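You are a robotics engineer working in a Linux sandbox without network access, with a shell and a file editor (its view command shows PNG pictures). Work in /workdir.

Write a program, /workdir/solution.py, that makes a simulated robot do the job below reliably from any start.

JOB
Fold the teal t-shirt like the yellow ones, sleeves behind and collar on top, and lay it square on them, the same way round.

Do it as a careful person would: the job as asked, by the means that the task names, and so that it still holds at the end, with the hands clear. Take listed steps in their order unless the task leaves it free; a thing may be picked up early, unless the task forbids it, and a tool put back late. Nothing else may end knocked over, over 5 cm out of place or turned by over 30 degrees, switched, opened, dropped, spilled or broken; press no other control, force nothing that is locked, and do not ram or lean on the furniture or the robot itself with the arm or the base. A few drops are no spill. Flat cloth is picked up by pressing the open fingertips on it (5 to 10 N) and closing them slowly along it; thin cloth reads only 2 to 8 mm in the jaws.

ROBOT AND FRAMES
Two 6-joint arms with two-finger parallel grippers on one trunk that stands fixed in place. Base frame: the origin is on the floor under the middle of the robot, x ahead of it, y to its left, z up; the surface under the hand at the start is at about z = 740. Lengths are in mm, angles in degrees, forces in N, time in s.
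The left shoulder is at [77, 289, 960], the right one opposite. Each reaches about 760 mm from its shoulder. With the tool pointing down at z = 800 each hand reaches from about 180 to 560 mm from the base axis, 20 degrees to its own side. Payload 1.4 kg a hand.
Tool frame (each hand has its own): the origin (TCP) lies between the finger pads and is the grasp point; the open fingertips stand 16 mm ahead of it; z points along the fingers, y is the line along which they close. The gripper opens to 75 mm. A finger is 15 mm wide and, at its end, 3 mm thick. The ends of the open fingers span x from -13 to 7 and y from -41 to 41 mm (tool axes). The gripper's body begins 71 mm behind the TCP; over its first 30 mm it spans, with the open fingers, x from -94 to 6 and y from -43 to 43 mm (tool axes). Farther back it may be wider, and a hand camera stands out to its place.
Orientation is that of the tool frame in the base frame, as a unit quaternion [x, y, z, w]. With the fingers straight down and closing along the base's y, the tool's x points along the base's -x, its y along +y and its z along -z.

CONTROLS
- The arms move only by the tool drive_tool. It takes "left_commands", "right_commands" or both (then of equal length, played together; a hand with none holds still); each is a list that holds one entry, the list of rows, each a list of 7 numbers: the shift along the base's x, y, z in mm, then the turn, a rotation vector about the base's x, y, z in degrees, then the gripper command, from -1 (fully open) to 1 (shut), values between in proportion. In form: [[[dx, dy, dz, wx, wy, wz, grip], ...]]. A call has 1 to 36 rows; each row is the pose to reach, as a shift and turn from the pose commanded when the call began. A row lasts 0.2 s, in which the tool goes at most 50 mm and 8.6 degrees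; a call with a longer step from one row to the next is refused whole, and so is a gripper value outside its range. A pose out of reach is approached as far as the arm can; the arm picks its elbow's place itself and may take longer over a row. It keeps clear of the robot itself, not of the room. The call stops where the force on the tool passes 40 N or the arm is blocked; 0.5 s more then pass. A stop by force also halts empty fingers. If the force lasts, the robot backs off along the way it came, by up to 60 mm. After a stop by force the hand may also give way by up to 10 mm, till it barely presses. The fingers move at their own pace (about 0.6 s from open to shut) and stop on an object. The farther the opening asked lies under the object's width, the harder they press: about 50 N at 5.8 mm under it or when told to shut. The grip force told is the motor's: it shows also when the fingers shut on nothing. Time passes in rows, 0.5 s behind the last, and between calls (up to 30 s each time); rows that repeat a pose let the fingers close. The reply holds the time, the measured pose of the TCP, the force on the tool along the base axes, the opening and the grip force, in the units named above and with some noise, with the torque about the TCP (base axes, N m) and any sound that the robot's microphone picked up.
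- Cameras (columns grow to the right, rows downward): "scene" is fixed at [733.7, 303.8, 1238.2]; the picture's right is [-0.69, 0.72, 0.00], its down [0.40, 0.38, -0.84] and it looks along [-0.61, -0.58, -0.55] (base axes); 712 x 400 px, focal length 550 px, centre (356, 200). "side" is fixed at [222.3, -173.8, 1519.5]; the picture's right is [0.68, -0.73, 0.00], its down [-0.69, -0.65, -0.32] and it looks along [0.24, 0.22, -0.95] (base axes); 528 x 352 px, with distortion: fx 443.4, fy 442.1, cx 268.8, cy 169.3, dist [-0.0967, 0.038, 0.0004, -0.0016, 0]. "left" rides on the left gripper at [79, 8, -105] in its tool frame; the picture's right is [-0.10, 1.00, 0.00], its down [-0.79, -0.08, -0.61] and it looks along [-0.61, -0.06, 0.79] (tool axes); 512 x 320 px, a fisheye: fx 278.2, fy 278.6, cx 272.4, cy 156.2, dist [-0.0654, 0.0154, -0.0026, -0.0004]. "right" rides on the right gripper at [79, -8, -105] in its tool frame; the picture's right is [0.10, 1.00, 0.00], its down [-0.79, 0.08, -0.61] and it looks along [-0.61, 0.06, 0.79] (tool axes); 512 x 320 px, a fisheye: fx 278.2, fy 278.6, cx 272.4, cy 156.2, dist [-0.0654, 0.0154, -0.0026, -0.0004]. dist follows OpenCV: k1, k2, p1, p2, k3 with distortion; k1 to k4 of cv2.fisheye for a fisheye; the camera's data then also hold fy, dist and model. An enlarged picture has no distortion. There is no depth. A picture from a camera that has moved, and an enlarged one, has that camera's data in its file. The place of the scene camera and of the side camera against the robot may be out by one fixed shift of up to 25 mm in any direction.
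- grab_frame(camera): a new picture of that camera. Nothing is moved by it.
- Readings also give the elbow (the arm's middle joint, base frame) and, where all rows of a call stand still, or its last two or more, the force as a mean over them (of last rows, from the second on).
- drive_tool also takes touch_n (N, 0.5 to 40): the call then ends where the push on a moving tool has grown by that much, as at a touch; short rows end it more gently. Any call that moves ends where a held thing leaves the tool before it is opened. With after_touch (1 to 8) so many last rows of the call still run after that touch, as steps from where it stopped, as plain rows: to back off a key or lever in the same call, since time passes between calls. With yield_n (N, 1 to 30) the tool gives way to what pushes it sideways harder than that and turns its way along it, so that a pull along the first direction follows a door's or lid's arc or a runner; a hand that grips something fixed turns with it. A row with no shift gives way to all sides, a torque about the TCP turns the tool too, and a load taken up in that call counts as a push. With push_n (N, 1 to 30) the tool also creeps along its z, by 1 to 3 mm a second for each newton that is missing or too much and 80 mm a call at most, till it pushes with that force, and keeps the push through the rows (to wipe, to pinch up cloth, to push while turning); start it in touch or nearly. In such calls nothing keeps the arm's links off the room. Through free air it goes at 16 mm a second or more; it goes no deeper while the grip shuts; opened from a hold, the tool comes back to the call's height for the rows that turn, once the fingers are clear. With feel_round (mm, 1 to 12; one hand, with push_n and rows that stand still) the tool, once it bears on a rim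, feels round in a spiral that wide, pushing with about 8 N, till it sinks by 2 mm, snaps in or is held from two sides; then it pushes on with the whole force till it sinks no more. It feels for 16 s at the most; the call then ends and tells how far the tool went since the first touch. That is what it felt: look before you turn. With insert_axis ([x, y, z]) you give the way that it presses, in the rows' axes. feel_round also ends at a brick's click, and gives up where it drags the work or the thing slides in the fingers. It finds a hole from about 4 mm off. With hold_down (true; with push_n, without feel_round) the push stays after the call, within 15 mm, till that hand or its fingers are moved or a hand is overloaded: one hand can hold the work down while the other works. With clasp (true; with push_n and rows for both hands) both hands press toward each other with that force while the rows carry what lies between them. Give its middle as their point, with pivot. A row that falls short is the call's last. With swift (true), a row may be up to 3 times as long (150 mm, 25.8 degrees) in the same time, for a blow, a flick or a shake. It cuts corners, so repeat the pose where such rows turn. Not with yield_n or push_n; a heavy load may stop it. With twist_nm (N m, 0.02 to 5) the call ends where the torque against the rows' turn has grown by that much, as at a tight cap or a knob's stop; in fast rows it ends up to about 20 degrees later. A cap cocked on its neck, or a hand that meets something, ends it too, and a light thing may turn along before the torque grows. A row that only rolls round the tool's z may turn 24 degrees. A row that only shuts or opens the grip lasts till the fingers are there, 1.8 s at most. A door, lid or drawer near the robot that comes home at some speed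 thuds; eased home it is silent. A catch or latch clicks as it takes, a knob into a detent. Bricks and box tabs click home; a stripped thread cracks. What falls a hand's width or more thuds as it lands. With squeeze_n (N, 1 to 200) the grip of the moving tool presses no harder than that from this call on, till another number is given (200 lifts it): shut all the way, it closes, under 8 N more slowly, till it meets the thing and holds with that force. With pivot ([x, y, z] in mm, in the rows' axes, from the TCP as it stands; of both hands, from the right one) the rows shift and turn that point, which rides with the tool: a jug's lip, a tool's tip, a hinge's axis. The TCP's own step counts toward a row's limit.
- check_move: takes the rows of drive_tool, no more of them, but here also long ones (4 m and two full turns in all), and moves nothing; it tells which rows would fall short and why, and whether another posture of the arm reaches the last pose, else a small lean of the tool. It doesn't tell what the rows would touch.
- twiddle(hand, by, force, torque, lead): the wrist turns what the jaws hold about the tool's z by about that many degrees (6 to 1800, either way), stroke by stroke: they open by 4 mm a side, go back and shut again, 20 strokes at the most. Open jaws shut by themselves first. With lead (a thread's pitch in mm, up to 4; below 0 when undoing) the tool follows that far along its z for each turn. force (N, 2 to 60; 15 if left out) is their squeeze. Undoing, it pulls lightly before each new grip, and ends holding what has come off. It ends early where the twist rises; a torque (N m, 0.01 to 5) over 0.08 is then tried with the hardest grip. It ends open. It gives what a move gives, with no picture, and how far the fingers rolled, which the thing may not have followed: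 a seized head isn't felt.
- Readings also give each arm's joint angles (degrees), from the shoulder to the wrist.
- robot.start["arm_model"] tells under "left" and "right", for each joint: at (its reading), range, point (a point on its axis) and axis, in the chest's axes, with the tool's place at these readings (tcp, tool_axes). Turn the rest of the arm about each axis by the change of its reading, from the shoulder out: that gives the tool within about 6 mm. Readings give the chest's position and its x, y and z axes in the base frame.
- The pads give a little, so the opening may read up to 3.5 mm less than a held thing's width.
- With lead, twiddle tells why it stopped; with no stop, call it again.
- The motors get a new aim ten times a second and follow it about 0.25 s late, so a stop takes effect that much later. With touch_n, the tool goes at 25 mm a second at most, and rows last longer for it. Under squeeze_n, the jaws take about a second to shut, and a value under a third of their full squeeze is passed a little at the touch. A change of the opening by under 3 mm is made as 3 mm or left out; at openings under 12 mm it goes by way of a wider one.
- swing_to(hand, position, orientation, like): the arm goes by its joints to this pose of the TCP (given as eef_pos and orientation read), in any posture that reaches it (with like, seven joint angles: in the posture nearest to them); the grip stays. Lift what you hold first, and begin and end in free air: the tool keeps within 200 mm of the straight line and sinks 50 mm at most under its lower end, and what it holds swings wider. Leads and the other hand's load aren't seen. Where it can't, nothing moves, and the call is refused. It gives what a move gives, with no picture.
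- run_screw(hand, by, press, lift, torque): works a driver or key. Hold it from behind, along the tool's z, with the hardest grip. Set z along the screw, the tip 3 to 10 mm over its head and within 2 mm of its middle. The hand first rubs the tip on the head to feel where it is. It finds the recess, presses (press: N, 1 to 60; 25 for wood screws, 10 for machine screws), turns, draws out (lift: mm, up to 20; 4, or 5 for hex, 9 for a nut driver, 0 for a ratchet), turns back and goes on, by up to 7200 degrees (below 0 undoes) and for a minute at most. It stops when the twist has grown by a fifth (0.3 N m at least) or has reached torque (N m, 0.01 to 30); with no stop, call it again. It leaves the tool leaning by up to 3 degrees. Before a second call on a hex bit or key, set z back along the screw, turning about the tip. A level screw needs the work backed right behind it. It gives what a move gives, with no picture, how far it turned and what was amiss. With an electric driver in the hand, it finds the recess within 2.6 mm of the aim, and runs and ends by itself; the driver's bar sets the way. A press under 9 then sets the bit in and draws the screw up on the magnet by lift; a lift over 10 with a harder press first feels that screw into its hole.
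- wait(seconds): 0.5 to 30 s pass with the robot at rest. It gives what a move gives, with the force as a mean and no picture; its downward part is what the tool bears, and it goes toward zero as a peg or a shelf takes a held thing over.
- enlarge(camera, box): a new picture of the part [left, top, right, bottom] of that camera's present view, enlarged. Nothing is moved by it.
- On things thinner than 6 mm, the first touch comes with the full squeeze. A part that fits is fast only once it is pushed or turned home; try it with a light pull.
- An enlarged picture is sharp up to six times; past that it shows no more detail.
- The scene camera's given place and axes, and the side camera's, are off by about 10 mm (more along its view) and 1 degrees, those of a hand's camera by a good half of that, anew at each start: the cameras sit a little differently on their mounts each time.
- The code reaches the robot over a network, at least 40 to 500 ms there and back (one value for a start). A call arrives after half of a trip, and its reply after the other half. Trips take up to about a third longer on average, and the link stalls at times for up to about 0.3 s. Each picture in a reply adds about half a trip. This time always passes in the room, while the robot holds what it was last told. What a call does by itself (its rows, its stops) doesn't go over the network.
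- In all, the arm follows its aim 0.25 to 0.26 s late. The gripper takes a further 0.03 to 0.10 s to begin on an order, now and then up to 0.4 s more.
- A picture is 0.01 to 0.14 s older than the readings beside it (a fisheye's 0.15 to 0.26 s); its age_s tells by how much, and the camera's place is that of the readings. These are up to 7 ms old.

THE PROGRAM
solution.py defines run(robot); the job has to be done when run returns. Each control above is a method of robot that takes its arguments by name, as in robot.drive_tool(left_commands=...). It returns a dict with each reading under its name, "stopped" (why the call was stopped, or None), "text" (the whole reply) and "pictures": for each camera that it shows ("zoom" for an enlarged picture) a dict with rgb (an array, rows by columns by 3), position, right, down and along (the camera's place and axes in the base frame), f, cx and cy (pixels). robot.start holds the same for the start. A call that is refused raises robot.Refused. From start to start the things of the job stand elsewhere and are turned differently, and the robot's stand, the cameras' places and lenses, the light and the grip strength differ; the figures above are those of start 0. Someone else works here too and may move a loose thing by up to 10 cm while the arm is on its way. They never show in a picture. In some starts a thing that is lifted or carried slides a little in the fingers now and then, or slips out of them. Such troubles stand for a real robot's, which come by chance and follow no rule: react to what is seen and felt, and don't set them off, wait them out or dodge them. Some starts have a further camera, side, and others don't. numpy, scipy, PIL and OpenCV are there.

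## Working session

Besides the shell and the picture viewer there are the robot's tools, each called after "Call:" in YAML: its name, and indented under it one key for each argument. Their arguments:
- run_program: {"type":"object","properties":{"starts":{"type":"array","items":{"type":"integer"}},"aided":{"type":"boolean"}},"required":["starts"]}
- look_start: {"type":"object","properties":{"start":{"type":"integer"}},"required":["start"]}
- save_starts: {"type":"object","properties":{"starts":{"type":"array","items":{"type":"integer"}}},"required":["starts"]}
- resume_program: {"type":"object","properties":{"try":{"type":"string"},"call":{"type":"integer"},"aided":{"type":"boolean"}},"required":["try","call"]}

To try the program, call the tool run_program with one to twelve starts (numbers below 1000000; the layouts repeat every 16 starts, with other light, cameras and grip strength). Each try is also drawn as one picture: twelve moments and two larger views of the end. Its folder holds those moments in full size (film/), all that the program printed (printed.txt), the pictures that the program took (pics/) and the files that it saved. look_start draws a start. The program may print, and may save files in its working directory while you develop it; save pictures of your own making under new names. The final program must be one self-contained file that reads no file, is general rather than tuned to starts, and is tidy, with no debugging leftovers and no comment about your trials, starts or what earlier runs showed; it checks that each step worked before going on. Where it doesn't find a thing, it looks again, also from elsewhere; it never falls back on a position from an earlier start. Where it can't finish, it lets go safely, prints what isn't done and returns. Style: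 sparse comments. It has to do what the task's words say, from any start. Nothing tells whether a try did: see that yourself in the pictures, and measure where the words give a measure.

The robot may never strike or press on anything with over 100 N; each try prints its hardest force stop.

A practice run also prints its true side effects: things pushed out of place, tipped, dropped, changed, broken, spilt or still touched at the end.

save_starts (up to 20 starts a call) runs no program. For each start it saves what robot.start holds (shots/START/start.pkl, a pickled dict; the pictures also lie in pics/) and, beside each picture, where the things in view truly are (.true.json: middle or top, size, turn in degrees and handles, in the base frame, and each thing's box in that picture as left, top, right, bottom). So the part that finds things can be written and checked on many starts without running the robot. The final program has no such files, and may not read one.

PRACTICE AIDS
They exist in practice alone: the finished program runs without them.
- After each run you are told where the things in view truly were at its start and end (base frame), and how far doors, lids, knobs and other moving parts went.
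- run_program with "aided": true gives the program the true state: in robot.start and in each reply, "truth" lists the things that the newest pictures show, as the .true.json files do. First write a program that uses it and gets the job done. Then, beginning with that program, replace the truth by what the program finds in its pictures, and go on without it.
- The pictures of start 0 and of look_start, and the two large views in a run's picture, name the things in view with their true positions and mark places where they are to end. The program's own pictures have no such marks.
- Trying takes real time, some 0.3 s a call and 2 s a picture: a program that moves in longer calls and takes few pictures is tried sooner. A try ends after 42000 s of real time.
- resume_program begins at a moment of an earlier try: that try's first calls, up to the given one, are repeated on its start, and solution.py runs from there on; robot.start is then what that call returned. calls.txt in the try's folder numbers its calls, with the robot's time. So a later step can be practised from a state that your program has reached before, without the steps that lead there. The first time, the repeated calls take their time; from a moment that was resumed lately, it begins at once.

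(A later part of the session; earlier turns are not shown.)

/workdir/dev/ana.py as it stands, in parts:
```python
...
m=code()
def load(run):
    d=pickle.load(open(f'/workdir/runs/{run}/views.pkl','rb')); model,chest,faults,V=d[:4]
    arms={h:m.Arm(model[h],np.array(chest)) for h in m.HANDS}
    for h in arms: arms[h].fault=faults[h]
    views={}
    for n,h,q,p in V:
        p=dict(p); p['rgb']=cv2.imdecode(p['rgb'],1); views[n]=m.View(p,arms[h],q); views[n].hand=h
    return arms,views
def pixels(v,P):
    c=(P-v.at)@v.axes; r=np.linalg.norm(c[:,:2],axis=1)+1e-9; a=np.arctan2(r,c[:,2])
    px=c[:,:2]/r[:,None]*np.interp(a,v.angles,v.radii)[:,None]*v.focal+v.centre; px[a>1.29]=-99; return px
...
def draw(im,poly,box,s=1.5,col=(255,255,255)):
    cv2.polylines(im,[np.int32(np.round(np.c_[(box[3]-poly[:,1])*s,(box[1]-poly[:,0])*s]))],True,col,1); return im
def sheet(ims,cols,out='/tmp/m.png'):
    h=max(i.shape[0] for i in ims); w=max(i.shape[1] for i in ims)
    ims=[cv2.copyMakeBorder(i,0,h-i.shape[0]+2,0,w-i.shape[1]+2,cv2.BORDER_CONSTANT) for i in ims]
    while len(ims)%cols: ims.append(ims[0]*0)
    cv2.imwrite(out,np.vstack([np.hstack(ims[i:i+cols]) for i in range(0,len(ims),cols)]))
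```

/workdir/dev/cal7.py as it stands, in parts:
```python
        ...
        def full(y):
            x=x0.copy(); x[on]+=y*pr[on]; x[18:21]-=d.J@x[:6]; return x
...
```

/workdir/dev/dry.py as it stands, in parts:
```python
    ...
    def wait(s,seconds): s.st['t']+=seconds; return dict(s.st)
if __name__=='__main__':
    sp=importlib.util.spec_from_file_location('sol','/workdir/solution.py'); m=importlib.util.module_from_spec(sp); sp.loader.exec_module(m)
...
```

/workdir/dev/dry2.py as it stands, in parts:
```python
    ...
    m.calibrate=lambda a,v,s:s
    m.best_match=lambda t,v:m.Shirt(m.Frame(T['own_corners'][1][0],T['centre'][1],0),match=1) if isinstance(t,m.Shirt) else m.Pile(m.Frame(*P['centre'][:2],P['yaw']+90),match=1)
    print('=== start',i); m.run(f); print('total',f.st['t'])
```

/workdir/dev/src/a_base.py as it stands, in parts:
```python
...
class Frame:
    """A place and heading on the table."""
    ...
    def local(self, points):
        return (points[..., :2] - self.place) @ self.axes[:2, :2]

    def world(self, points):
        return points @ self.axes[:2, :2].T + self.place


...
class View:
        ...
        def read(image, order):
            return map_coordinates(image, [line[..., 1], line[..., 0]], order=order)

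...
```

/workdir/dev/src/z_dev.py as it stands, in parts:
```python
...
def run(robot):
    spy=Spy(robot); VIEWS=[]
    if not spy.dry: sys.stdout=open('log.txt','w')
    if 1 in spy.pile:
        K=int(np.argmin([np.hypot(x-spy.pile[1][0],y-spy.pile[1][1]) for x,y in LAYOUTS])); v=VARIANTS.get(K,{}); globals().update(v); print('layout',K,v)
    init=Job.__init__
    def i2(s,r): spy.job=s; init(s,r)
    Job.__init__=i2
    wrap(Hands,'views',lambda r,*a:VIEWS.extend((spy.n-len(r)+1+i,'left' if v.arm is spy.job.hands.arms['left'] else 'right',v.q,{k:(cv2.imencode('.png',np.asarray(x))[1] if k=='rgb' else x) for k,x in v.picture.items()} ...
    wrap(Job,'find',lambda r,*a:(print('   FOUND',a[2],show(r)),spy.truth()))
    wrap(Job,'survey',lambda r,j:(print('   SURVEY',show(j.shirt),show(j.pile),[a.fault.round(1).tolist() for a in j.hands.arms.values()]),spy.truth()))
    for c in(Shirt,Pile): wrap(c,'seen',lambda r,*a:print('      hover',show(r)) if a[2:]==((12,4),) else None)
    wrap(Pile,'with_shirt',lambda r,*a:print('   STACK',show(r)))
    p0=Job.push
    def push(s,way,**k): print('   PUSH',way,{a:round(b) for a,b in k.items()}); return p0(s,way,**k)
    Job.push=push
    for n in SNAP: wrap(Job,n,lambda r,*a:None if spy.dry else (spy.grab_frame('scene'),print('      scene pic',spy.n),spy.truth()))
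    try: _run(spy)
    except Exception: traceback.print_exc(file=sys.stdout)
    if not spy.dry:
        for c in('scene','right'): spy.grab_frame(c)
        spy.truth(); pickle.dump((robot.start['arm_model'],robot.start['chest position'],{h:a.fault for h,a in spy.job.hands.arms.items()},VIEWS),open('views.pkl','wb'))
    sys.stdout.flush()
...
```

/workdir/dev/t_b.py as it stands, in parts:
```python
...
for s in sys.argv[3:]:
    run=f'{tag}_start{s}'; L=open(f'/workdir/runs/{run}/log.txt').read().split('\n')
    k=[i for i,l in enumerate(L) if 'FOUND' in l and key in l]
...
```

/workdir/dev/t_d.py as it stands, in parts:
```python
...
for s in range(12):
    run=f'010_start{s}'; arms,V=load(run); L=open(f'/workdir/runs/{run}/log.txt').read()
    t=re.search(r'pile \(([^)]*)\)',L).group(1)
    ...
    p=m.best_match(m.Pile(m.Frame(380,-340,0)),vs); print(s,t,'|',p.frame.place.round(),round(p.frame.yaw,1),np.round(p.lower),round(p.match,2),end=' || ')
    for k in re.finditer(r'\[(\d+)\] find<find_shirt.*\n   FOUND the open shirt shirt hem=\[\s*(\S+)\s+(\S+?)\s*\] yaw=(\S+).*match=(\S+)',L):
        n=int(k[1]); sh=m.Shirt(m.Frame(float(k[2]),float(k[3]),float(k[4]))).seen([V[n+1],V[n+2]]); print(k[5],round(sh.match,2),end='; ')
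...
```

Call:
run_program:
  starts: [0,1,2,3,4,5,7,8,9,10,11,13]
  aided: true

```text
start 0: the program ran to its end; ended at 184 s after 102 calls; force stops 0; side effects: none; picture: runs/012_start0/film.png
truly, at the start (base frame, mm): teal t-shirt middle [474.0, -65.0, 742.0], its own corners (two of the hem, then the upper outer ends) [[243.0, 102.0, 742.0], [243.0, -231.0, 742.0], [589.0, -317.0, 743.0], [589.0, 187.0, 743.0]], the middle of its top edge [677.0, -65.0, 742.0], 100% lying open; folded yellow t-shirt middle [394.0, -444.0, 771.0], turned -85.0 degrees; folded yellow t-shirt middle [407.0, -436.0, 750.0], turned -88.0 degrees; wooden tray middle [403.0, 375.0, 752.0], turned -90.0 degrees
truly, at the end (base frame, mm): teal t-shirt middle [419.0, -435.0, 794.0], its own corners (two of the hem, then the upper outer ends) [[513.0, -383.0, 788.0], [515.0, -474.0, 789.0], [467.0, -439.0, 795.0], [454.0, -419.0, 801.0]], the middle of its top edge [529.0, -444.0, 783.0], 29% lying open; folded yellow t-shirt middle [416.0, -428.0, 771.0], turned -86.0 degrees; wooden tray middle [403.0, 375.0, 752.0], turned -90.0 degrees; folded yellow t-shirt middle [429.0, -423.0, 750.0], turned -87.0 degrees

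start 1: the program ran to its end; ended at 345 s after 169 calls; force stops 1, the hardest at 40 N; side effects: none; picture: runs/012_start1/film.png
truly, at the start (base frame, mm): teal t-shirt middle [474.0, -15.0, 742.0], its own corners (two of the hem, then the upper outer ends) [[243.0, 152.0, 742.0], [243.0, -181.0, 742.0], [589.0, -267.0, 743.0], [589.0, 237.0, 743.0]], the middle of its top edge [677.0, -15.0, 742.0], 100% lying open; folded yellow t-shirt middle [423.0, -389.0, 771.0], turned -90.0 degrees; folded yellow t-shirt middle [433.0, -386.0, 750.0], turned -93.0 degrees; wooden tray middle [403.0, 425.0, 752.0], turned -90.0 degrees
truly, at the end (base frame, mm): teal t-shirt middle [420.0, -401.0, 792.0], its own corners (two of the hem, then the upper outer ends) [[505.0, -328.0, 792.0], [514.0, -465.0, 786.0], [469.0, -346.0, 793.0], [475.0, -410.0, 787.0]], the middle of its top edge [540.0, -411.0, 781.0], 31% lying open; folded yellow t-shirt middle [422.0, -395.0, 771.0], turned -87.0 degrees; folded yellow t-shirt middle [434.0, -391.0, 750.0], turned -87.0 degrees; wooden tray middle [403.0, 425.0, 752.0], turned -90.0 degrees

start 2: the program ran to its end; ended at 164 s after 88 calls; force stops 0; side effects: none; picture: runs/012_start2/film.png
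truly, at the start (base frame, mm): teal t-shirt middle [524.0, 85.0, 742.0], its own corners (two of the hem, then the upper outer ends) [[292.0, 252.0, 742.0], [293.0, -81.0, 742.0], [639.0, -167.0, 743.0], [639.0, 338.0, 743.0]], the middle of its top edge [727.0, 85.0, 742.0], 100% lying open; folded yellow t-shirt middle [411.0, -293.0, 771.0], turned -84.0 degrees; folded yellow t-shirt middle [423.0, -285.0, 750.0], turned -87.0 degrees; wooden tray middle [453.0, 525.0, 752.0], turned -90.0 degrees
truly, at the end (base frame, mm): teal t-shirt middle [441.0, -296.0, 793.0], its own corners (two of the hem, then the upper outer ends) [[513.0, -255.0, 788.0], [526.0, -325.0, 788.0], [486.0, -260.0, 799.0], [467.0, -244.0, 809.0]], the middle of its top edge [553.0, -303.0, 762.0], 28% lying open; folded yellow t-shirt middle [405.0, -298.0, 771.0], turned -83.0 degrees; folded yellow t-shirt middle [445.0, -285.0, 750.0], turned -83.0 degrees; wooden tray middle [453.0, 525.0, 752.0], turned -90.0 degrees

start 3: the program ran to its end; ended at 227 s after 135 calls; force stops 1, the hardest at 40 N; side effects: none; picture: runs/012_start3/film.png
truly, at the start (base frame, mm): teal t-shirt middle [474.0, -15.0, 742.0], its own corners (two of the hem, then the upper outer ends) [[243.0, 152.0, 742.0], [243.0, -181.0, 742.0], [589.0, -267.0, 743.0], [589.0, 237.0, 743.0]], the middle of its top edge [677.0, -15.0, 742.0], 100% lying open; folded yellow t-shirt middle [341.0, -395.0, 771.0], turned -86.0 degrees; folded yellow t-shirt middle [353.0, -388.0, 750.0], turned -88.0 degrees; wooden tray middle [403.0, 425.0, 752.0], turned -90.0 degrees
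truly, at the end (base frame, mm): teal t-shirt middle [351.0, -405.0, 793.0], its own corners (two of the hem, then the upper outer ends) [[441.0, -355.0, 791.0], [450.0, -421.0, 793.0], [391.0, -346.0, 796.0], [382.0, -432.0, 791.0]], the middle of its top edge [464.0, -398.0, 783.0], 28% lying open; folded yellow t-shirt middle [351.0, -399.0, 771.0], turned -81.0 degrees; folded yellow t-shirt middle [362.0, -391.0, 750.0], turned -81.0 degrees; wooden tray middle [403.0, 425.0, 752.0], turned -90.0 degrees

start 4: the program ran to its end; ended at 315 s after 148 calls; force stops 0; side effects: none; picture: runs/012_start4/film.png
truly, at the start (base frame, mm): teal t-shirt middle [424.0, -15.0, 742.0], its own corners (two of the hem, then the upper outer ends) [[192.0, 152.0, 742.0], [193.0, -181.0, 742.0], [539.0, -267.0, 743.0], [539.0, 238.0, 743.0]], the middle of its top edge [627.0, -15.0, 742.0], 100% lying open; folded yellow t-shirt middle [332.0, -368.0, 771.0], turned -85.0 degrees; folded yellow t-shirt middle [344.0, -361.0, 750.0], turned -87.0 degrees; wooden tray middle [353.0, 425.0, 752.0], turned -90.0 degrees
truly, at the end (base frame, mm): teal t-shirt middle [324.0, -383.0, 792.0], its own corners (two of the hem, then the upper outer ends) [[394.0, -314.0, 791.0], [426.0, -419.0, 790.0], [392.0, -349.0, 787.0], [384.0, -371.0, 787.0]], the middle of its top edge [442.0, -367.0, 783.0], 32% lying open; folded yellow t-shirt middle [326.0, -381.0, 771.0], turned -77.0 degrees; folded yellow t-shirt middle [336.0, -372.0, 750.0], turned -77.0 degrees; wooden tray middle [353.0, 425.0, 752.0], turned -90.0 degrees

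start 5: the program ran to its end; ended at 201 s after 102 calls; force stops 0; side effects: none; picture: runs/012_start5/film.png
truly, at the start (base frame, mm): teal t-shirt middle [524.0, 85.0, 742.0], its own corners (two of the hem, then the upper outer ends) [[293.0, 252.0, 742.0], [293.0, -81.0, 742.0], [639.0, -167.0, 743.0], [639.0, 337.0, 743.0]], the middle of its top edge [727.0, 85.0, 742.0], 100% lying open; wooden tray middle [453.0, 525.0, 752.0], turned -90.0 degrees; folded yellow t-shirt middle [523.0, -301.0, 771.0], turned -88.0 degrees; folded yellow t-shirt middle [533.0, -297.0, 750.0], turned -91.0 degrees
truly, at the end (base frame, mm): teal t-shirt middle [542.0, -307.0, 793.0], its own corners (two of the hem, then the upper outer ends) [[628.0, -267.0, 785.0], [618.0, -342.0, 788.0], [596.0, -293.0, 796.0], [578.0, -288.0, 797.0]], the middle of its top edge [659.0, -333.0, 769.0], 28% lying open; folded yellow t-shirt middle [536.0, -301.0, 771.0], turned -90.0 degrees; folded yellow t-shirt middle [548.0, -302.0, 750.0], turned -92.0 degrees; wooden tray middle [453.0, 525.0, 752.0], turned -90.0 degrees

start 7: the program ran to its end; ended at 243 s after 119 calls; force stops 0; side effects: none; picture: runs/012_start7/film.png
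truly, at the start (base frame, mm): teal t-shirt middle [424.0, 85.0, 742.0], its own corners (two of the hem, then the upper outer ends) [[193.0, 252.0, 742.0], [193.0, -81.0, 742.0], [539.0, -167.0, 743.0], [539.0, 337.0, 743.0]], the middle of its top edge [627.0, 85.0, 742.0], 100% lying open; folded yellow t-shirt middle [306.0, -248.0, 771.0], turned -93.0 degrees; folded yellow t-shirt middle [316.0, -248.0, 750.0], turned -95.0 degrees; wooden tray middle [353.0, 525.0, 752.0], turned -90.0 degrees
truly, at the end (base frame, mm): teal t-shirt middle [307.0, -253.0, 793.0], its own corners (two of the hem, then the upper outer ends) [[386.0, -217.0, 789.0], [391.0, -273.0, 791.0], [352.0, -196.0, 796.0], [348.0, -283.0, 790.0]], the middle of its top edge [425.0, -263.0, 775.0], 29% lying open; folded yellow t-shirt middle [306.0, -260.0, 771.0], turned -88.0 degrees; folded yellow t-shirt middle [318.0, -258.0, 750.0], turned -89.0 degrees; wooden tray middle [353.0, 525.0, 752.0], turned -90.0 degrees

start 8: the program ran to its end; ended at 180 s after 95 calls; force stops 0; side effects: none; picture: runs/012_start8/film.png
truly, at the start (base frame, mm): teal t-shirt middle [524.0, 35.0, 742.0], its own corners (two of the hem, then the upper outer ends) [[292.0, 202.0, 742.0], [293.0, -131.0, 742.0], [639.0, -217.0, 743.0], [639.0, 288.0, 743.0]], the middle of its top edge [727.0, 35.0, 742.0], 100% lying open; folded yellow t-shirt middle [423.0, -310.0, 771.0], turned -93.0 degrees; folded yellow t-shirt middle [433.0, -310.0, 750.0], turned -95.0 degrees
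truly, at the end (base frame, mm): teal t-shirt middle [443.0, -302.0, 792.0], its own corners (two of the hem, then the upper outer ends) [[513.0, -280.0, 788.0], [510.0, -316.0, 791.0], [501.0, -270.0, 794.0], [492.0, -347.0, 799.0]], the middle of its top edge [557.0, -319.0, 758.0], 26% lying open; folded yellow t-shirt middle [412.0, -301.0, 771.0], turned -89.0 degrees; folded yellow t-shirt middle [448.0, -297.0, 750.0], turned -88.0 degrees; wooden tray middle [453.0, 475.0, 752.0], turned -90.0 degrees

start 9: the program ran to its end; ended at 183 s after 88 calls; force stops 0; side effects: none; picture: runs/012_start9/film.png
truly, at the start (base frame, mm): teal t-shirt middle [474.0, -65.0, 742.0], its own corners (two of the hem, then the upper outer ends) [[243.0, 102.0, 742.0], [243.0, -231.0, 742.0], [589.0, -317.0, 743.0], [589.0, 187.0, 743.0]], the middle of its top edge [677.0, -65.0, 742.0], 100% lying open; folded yellow t-shirt middle [359.0, -445.0, 771.0], turned -91.0 degrees; folded yellow t-shirt middle [369.0, -443.0, 750.0], turned -93.0 degrees; wooden tray middle [403.0, 375.0, 752.0], turned -90.0 degrees
truly, at the end (base frame, mm): teal t-shirt middle [391.0, -442.0, 792.0], its own corners (two of the hem, then the upper outer ends) [[477.0, -394.0, 791.0], [488.0, -455.0, 789.0], [437.0, -410.0, 792.0], [437.0, -469.0, 791.0]], the middle of its top edge [504.0, -470.0, 783.0], 29% lying open; folded yellow t-shirt middle [392.0, -443.0, 771.0], turned -90.0 degrees; wooden tray middle [403.0, 375.0, 752.0], turned -90.0 degrees; folded yellow t-shirt middle [402.0, -441.0, 750.0], turned -90.0 degrees

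start 10: the program ran to its end; ended at 241 s after 122 calls; force stops 0; side effects: none; picture: runs/012_start10/film.png
truly, at the start (base frame, mm): teal t-shirt middle [424.0, 85.0, 742.0], its own corners (two of the hem, then the upper outer ends) [[193.0, 252.0, 742.0], [193.0, -81.0, 742.0], [539.0, -167.0, 743.0], [539.0, 337.0, 743.0]], the middle of its top edge [627.0, 85.0, 742.0], 100% lying open; folded yellow t-shirt middle [322.0, -283.0, 771.0], turned -90.0 degrees; folded yellow t-shirt middle [332.0, -280.0, 750.0], turned -92.0 degrees; wooden tray middle [353.0, 525.0, 752.0], turned -90.0 degrees
truly, at the end (base frame, mm): teal t-shirt middle [339.0, -266.0, 793.0], its own corners (two of the hem, then the upper outer ends) [[422.0, -227.0, 791.0], [445.0, -294.0, 786.0], [367.0, -204.0, 795.0], [381.0, -267.0, 799.0]], the middle of its top edge [454.0, -280.0, 784.0], 28% lying open; folded yellow t-shirt middle [340.0, -273.0, 771.0], turned -88.0 degrees; folded yellow t-shirt middle [351.0, -269.0, 750.0], turned -88.0 degrees; wooden tray middle [353.0, 525.0, 752.0], turned -90.0 degrees

start 11: the program ran to its end; ended at 225 s after 117 calls; force stops 0; side effects: none; picture: runs/012_start11/film.png
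truly, at the start (base frame, mm): teal t-shirt middle [474.0, -65.0, 742.0], its own corners (two of the hem, then the upper outer ends) [[243.0, 102.0, 742.0], [243.0, -231.0, 742.0], [589.0, -317.0, 743.0], [589.0, 187.0, 743.0]], the middle of its top edge [677.0, -65.0, 742.0], 100% lying open; folded yellow t-shirt middle [359.0, -427.0, 771.0], turned -95.0 degrees; folded yellow t-shirt middle [369.0, -429.0, 750.0], turned -97.0 degrees; wooden tray middle [403.0, 375.0, 752.0], turned -90.0 degrees
truly, at the end (base frame, mm): teal t-shirt middle [366.0, -429.0, 792.0], its own corners (two of the hem, then the upper outer ends) [[455.0, -382.0, 790.0], [452.0, -462.0, 791.0], [422.0, -377.0, 796.0], [400.0, -478.0, 791.0]], the middle of its top edge [483.0, -447.0, 779.0], 29% lying open; folded yellow t-shirt middle [364.0, -428.0, 771.0], turned -92.0 degrees; wooden tray middle [403.0, 375.0, 752.0], turned -90.0 degrees; folded yellow t-shirt middle [374.0, -428.0, 750.0], turned -92.0 degrees

start 13: the program ran to its end; ended at 243 s after 137 calls; force stops 0; side effects: none; picture: runs/012_start13/film.png
truly, at the start (base frame, mm): teal t-shirt middle [474.0, 35.0, 742.0], its own corners (two of the hem, then the upper outer ends) [[242.0, 202.0, 742.0], [243.0, -131.0, 742.0], [589.0, -217.0, 743.0], [589.0, 288.0, 743.0]], the middle of its top edge [677.0, 35.0, 742.0], 100% lying open; folded yellow t-shirt middle [381.0, -324.0, 771.0], turned -79.0 degrees; folded yellow t-shirt middle [392.0, -312.0, 750.0], turned -82.0 degrees; wooden tray middle [403.0, 475.0, 752.0], turned -90.0 degrees
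truly, at the end (base frame, mm): teal t-shirt middle [382.0, -323.0, 792.0], its own corners (two of the hem, then the upper outer ends) [[458.0, -264.0, 791.0], [487.0, -368.0, 786.0], [430.0, -265.0, 796.0], [457.0, -306.0, 788.0]], the middle of its top edge [498.0, -309.0, 781.0], 30% lying open; folded yellow t-shirt middle [379.0, -321.0, 771.0], turned -76.0 degrees; folded yellow t-shirt middle [387.0, -314.0, 750.0], turned -76.0 degrees; wooden tray middle [403.0, 475.0, 752.0], turned -90.0 degrees
```

```bash
cd /workdir/runs; for i in 0 1 2 3 4 5 7 8 9 10 11 13; do echo "== $i $(head -1 012_start$i/log.txt | cut -d' ' -f3-) $(grep -E 'Not done|Error' 012_start$i/log.txt) slides=$(grep -c '\] slide<' 012_start$i/log.txt) pinches=$(grep -c '\] pinch<' 012_start$i/log.txt) pushes=$(grep -c PUSH 012_start$i/log.txt)"; grep -E "stopped|reach|leant|swing" 012_start$i/log.txt | cut -c1-330; done; cd /workdir/dev; cat > t_s2.py <<'E'
from ana import *
import re,json
tag=sys.argv[1]; ims=[]
R=np.array([[-114.5,-94.5],[114.5,-94.5],[114.5,94.5],[-114.5,94.5]])
def rect(v,F,z,k=1.25,half=(150,135)):
    U,W=np.meshgrid(np.arange(half[0],-half[0],-1/k),np.arange(half[1],-half[1],-1/k),indexing='ij'); P=np.c_[F.world(np.c_[U.ravel(),W.ravel()]),np.full(U.size,z)]
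    px=pixels(v,P).astype(np.float32).reshape(*U.shape,2); return cv2.remap(cv2.cvtColor(np.asarray(v.picture['rgb']),cv2.COLOR_RGB2BGR),px[...,0],px[...,1],cv2.INTER_LINEAR)
if __name__=='__main__':
  for s in sys.argv[2:]:
    run=f'{tag}_start{s}'; L=open(f'/workdir/runs/{run}/log.txt').read().split('\n')
    k=[i for i,l in enumerate(L) if 'STACK' in l]
    if not k: continue
    i=k[-1]; n=int(re.match(r'\[(\d+)\]',[l for l in L[:i] if l.startswith('[')][-1])[1]); T=[l for l in L[i:] if 'TRUTH' in l][0]
    t=json.loads(T[T.index('{'):T.rindex('}')+1]); F=m.Frame(*eval(re.search(r'pile (\([^)]*\))',T)[1])); est=re.search(r'pile \[\s*(\S+)\s+(\S+?)\s*\] (\S+)',L[i])
    loc=lambda p:F.local(np.array(p,float)).round().astype(int).tolist()
    print(s,L[0][L[0].index('{'):],'pile',F.place,F.yaw,'est',loc([est[1],est[2]]),round(float(est[3])-F.yaw),'centre',loc(t['centre']),'neck',loc(t['neck']),t['neck'][2],'corners',[loc(c) for c in t['own_corners']],'top',t['top_z'],L[i][L[i].index('upper'):])
    arms,V=load(run); a,b=[rect(V[n+j],F,790) for j in(1,2)]; w=a.shape[1]//2; im=np.hstack([a[:,:w],b[:,w:]])
    draw(im,R,(0,150,0,135),1.25); cv2.putText(im,s+' '+L[0][L[0].index('{'):].replace("'",'')[1:-1],(4,16),0,0.5,(0,0,255),1); ims.append(im)
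  sheet(ims,4)
E
OMP_NUM_THREADS=1 python3 t_s2.py 012 0 4 13 1 5 9 2 8 10 3 7 11
```

```text
== 0 {'CARRY': 150.0}  slides=2 pinches=3 pushes=4
== 1 {'CARRY': 130.0}  slides=2 pinches=3 pushes=6
[118] push<push rows=9 t=236.9 real=3012 | r [400, -16, 751] e=[10, 23, -1] F=[-7, -8, 1] w=54.6 stopped in row 3 (right hand): the force on the tool passed its limit at 40 N (the readings are from after the stop); the commanded pose is now the measured one stops so far: 1, the hardest at 40 N stopped in row 3 (right hand): the 
[120] swing right
== 2 {'CARRY': 115.0}  slides=2 pinches=3 pushes=2
== 3 {'CARRY': 100.0}  slides=2 pinches=3 pushes=6
[115] push<push rows=17 t=191.4 real=2749 | r [385, -14, 751] e=[34, 213, -1] F=[-7, -7, 2] w=74.9 stopped in row 3 (right hand): the force on the tool passed its limit at 40 N (the readings are from after the stop); the commanded pose is now the measured one stops so far: 1, the hardest at 40 N stopped in row 3 (right hand): th
[117] swing right
== 4 {'CARRY': 150.0}  slides=2 pinches=3 pushes=6
== 5 {'CARRY': 130.0}  slides=2 pinches=3 pushes=4
== 7 {'CARRY': 100.0}  slides=2 pinches=3 pushes=4
[61] push<push rows=9 t=122.6 real=1761 | r [237, -307, 751] e=[8, 15, -1] F=[2, -4, -2] w=54.0  right hand out of reach, approached as far as the arm can
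[63] swing right
== 8 {'CARRY': 115.0}  slides=2 pinches=3 pushes=3
== 9 {'CARRY': 130.0}  slides=2 pinches=3 pushes=2
== 10 {'CARRY': 115.0}  slides=2 pinches=3 pushes=4
== 11 {'CARRY': 100.0}  slides=2 pinches=3 pushes=5
== 13 {'CARRY': 150.0}  slides=2 pinches=3 pushes=5
0 {'CARRY': 150.0} pile [ 385. -154.] 4.0 est [-2, -2] 1 centre [2, -8] neck [113, -25] 783 corners [[100, 38], [96, -53], [50, -16], [39, 6]] top 819 upper=[11. -2. -3.] match=0.82
4 {'CARRY': 150.0} pile [ 372. -122.] -9.0 est [2, 1] 1 centre [-2, -1] neck [117, -11] 783 corners [[81, 51], [90, -58], [72, 18], [59, -3]] top 817 upper=[13. -0. -2.] match=0.67
13 {'CARRY': 150.0} pile [ 371. -126.] 5.0 est [0, -4] 2 centre [2, -3] neck [117, -18] 781 corners [[89, 35], [92, -72], [62, 41], [79, -5]] top 814 upper=[ 8. -1. -1.] match=0.79
1 {'CARRY': 130.0} pile [ 437. -123.] -2.0 est [1, 0] 1 centre [-2, -6] neck [118, -22] 781 corners [[87, 62], [89, -73], [50, 48], [53, -17]] top 820 upper=[12.  0. -1.] match=0.61
5 {'CARRY': 130.0} pile [452. -84.] 22.0 est [2, -4] 2 centre [7, -7] neck [122, -31] 769 corners [[92, 34], [83, -41], [60, 8], [42, 12]] top 817 upper=[ 5. -8. -5.] match=0.93
9 {'CARRY': 130.0} pile [ 375. -154.] -2.0 est [0, -1] 0 centre [-1, 1] neck [112, -29] 783 corners [[84, 48], [95, -13], [45, 32], [44, -27]] top 813 upper=[11. -2. -1.] match=0.93
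2 {'CARRY': 115.0} pile [ 375. -120.] 4.0 est [28, 0] 2 centre [37, -3] neck [146, -23] 762 corners [[112, 29], [117, -40], [85, 28], [68, 46]] top 816 upper=[-4. -8. -2.] match=0.85
8 {'CARRY': 115.0} pile [ 405. -121.] -1.0 est [23, 0] 2 centre [30, -1] neck [143, -20] 758 corners [[101, 20], [96, -15], [88, 31], [79, -47]] top 813 upper=[-3. -5. -2.] match=0.86
10 {'CARRY': 115.0} pile [ 360. -117.] -12.0 est [1, 0] 1 centre [0, 7] neck [113, -13] 784 corners [[84, 41], [103, -25], [30, 67], [41, 4]] top 814 upper=[12.  0. -1.] match=0.93
3 {'CARRY': 100.0} pile [ 370. -122.] -5.0 est [-2, -2] 1 centre [-2, -5] neck [112, -16] 784 corners [[96, 29], [95, -38], [48, 46], [25, -37]] top 815 upper=[11. -3. -3.] match=0.82
7 {'CARRY': 100.0} pile [ 343. -106.] -14.0 est [-1, 0] 1 centre [1, 7] neck [119, -6] 776 corners [[81, 42], [84, -15], [48, 63], [41, -24]] top 814 upper=[ 9. -0.  0.] match=0.86
11 {'CARRY': 100.0} pile [ 397. -150.] -6.0 est [1, -2] 1 centre [3, -1] neck [120, -16] 779 corners [[90, 49], [90, -31], [58, 52], [38, -49]] top 813 upper=[14. -1. -3.] match=0.94
```

View /tmp/m.png

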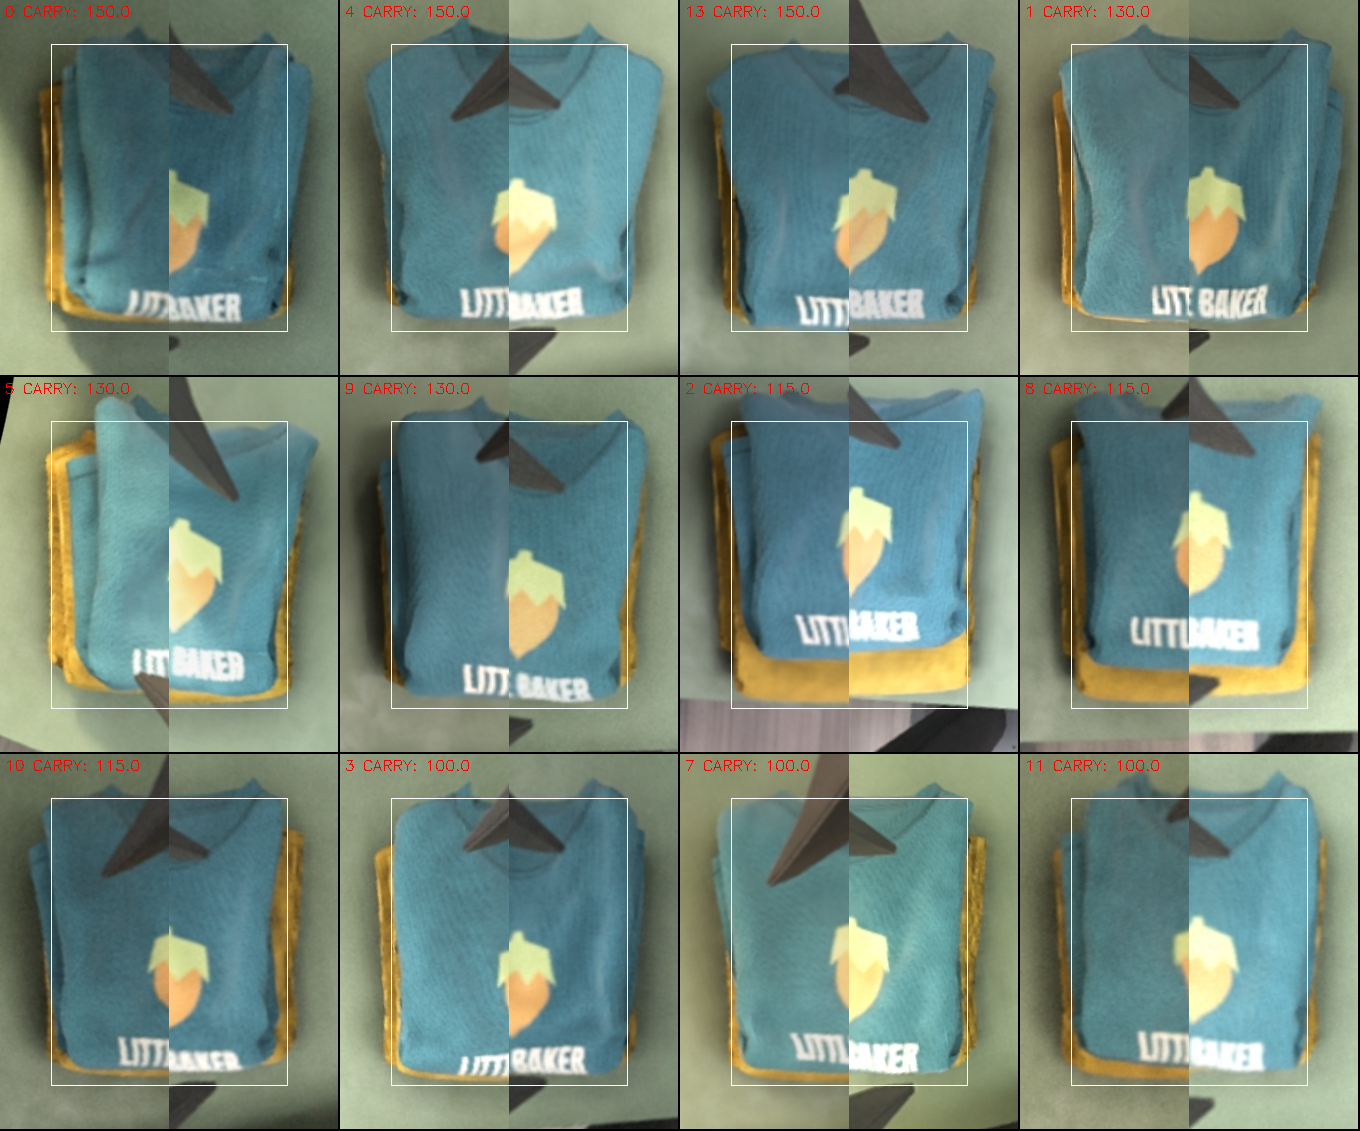

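```bash
cd /workdir/runs; for i in 2 8; do grep -A14 "press<pinch" 012_start$i/log.txt | tail -15 | grep -E "carry|TRUTH|pinch" | sed -E 's/real=[0-9]+//; s/"own_corners.*"lies/"lies/' | cut -c1-220; done; cd /workdir/dev; cat > t_sc.py <<'E'
"""Crops of the scene pictures around the teal shirt: t_sc.py tag which(index among scene pics) starts"""
import sys,glob,json,re,numpy as np,cv2
from ana import sheet
tag=sys.argv[1]; ims=[]
for s in sys.argv[3:]:
    fs=sorted(glob.glob(f'/workdir/runs/{tag}_start{s}/pics/*_scene.png')); L=open(f'/workdir/runs/{tag}_start{s}/log.txt').read().split('\n')
    T=[json.loads((t:=L[i+1])[t.index('{'):t.rindex('}')+1]) for i,l in enumerate(L) if 'scene pic' in l]; t=[l for l in L if 'TRUTH' in l][-1]; T=[None]+T+[json.loads(t[t.index('{'):t.rindex('}')+1])]
    for w in map(int,sys.argv[2].split(',')):
        c=json.load(open(fs[w][:-3]+'json')); d=np.array(T[w]['centre'])-c['position']; z=d@c['along']; x,y=c['cx']+c['f']*(d@c['right'])/z,c['cy']+c['f']*(d@c['down'])/z
        k=z/c['f']*(0.75 if T[w]['top_z']>840 else 1.05); M=np.array([[k,0,195-k*x],[0,k,150-k*y]]); im=cv2.warpAffine(cv2.imread(fs[w]),M,(390,300),flags=cv2.INTER_CUBIC)
        cv2.putText(im,f'{s} #{w}',(4,16),0,0.6,(0,0,255),2); ims.append(im)
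sheet(ims,4)
E
python3 t_sc.py 012 1,2,3,4 2 8 3 11
```

```text
[68] press<pinch rows=7 t=128.1  | l [448, 199, 749] e=[-3, 1, 2] F=[0, 2, 10] w=64.6 | r [448, 73, 751] e=[-4, -1, 4] F=[-8, -6, 8] w=65.7  
[69] pinch<lay_on_pile rows=6 t=130.2  | l [455, 195, 750] e=[1, -3, 3] F=[-5, 2, 4] w=6.5 | r [457, 78, 753] e=[2, 4, 6] F=[-6, -4, 4] w=6.2  
[70] carry<lay_on_pile rows=22 t=135.6  | l [669, -28, 867] e=[-3, -4, 2] F=[-12, 9, 0] w=6.3 | r [682, -157, 851] e=[-5, -3, -14] F=[7, 1, -2] w=4.6  
      TRUTH {"centre":[691,-74,784],"top_z":879,"lies_open":0.27,"neck":[808,-50,742]} pile (405.0, -116.0, 4.0) (416.0, -111.0, 4.0)
[72] carry<lay_on_pile rows=21 t=140.8  | l [322, -62, 809] e=[7, 0, 3] F=[1, -1, 3] w=6.3 | r [333, -195, 804] e=[4, -3, -2] F=[0, -2, 2] w=4.6  
      TRUTH {"centre":[412,-120,794],"top_z":824,"lies_open":0.26,"neck":[522,-133,762]} pile (375.0, -120.0, 4.0) (416.0, -111.0, 4.0)
      TRUTH {"centre":[412,-120,793],"top_z":816,"lies_open":0.28,"neck":[522,-133,762]} pile (375.0, -120.0, 4.0) (416.0, -111.0, 4.0)
[75] press<pinch rows=7 t=142.3  | l [435, 197, 748] e=[-5, 0, 1] F=[-2, 1, 10] w=65.3 | r [440, 72, 751] e=[-1, 0, 4] F=[-4, -4, 10] w=64.7  
[76] pinch<lay_on_pile rows=6 t=144.3  | l [444, 194, 749] e=[1, -2, 2] F=[-6, 1, 5] w=7.3 | r [445, 75, 752] e=[0, 3, 5] F=[-8, -7, 5] w=6.8  
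[77] carry<lay_on_pile rows=24 t=150.0  | l [707, -56, 869] e=[2, -6, 4] F=[-12, 8, 0] w=7.0 | r [704, -180, 855] e=[-4, -1, -10] F=[0, 0, -5] w=6.6  
      TRUTH {"centre":[713,-100,784],"top_z":878,"lies_open":0.24,"neck":[821,-61,742]} pile (430.0, -120.0, 0.0) (440.0, -118.0, 0.0)
[79] carry<lay_on_pile rows=21 t=155.5  | l [348, -58, 807] e=[3, 0, 1] F=[2, -2, 2] w=7.0 | r [349, -187, 807] e=[2, 0, 1] F=[1, -1, 2] w=6.6  
      TRUTH {"centre":[436,-123,794],"top_z":826,"lies_open":0.26,"neck":[548,-143,758]} pile (405.0, -121.0, -1.0) (439.0, -118.0, 0.0)
      TRUTH {"centre":[435,-123,792],"top_z":813,"lies_open":0.27,"neck":[548,-143,758]} pile (405.0, -121.0, -1.0) (439.0, -118.0, 0.0)
```

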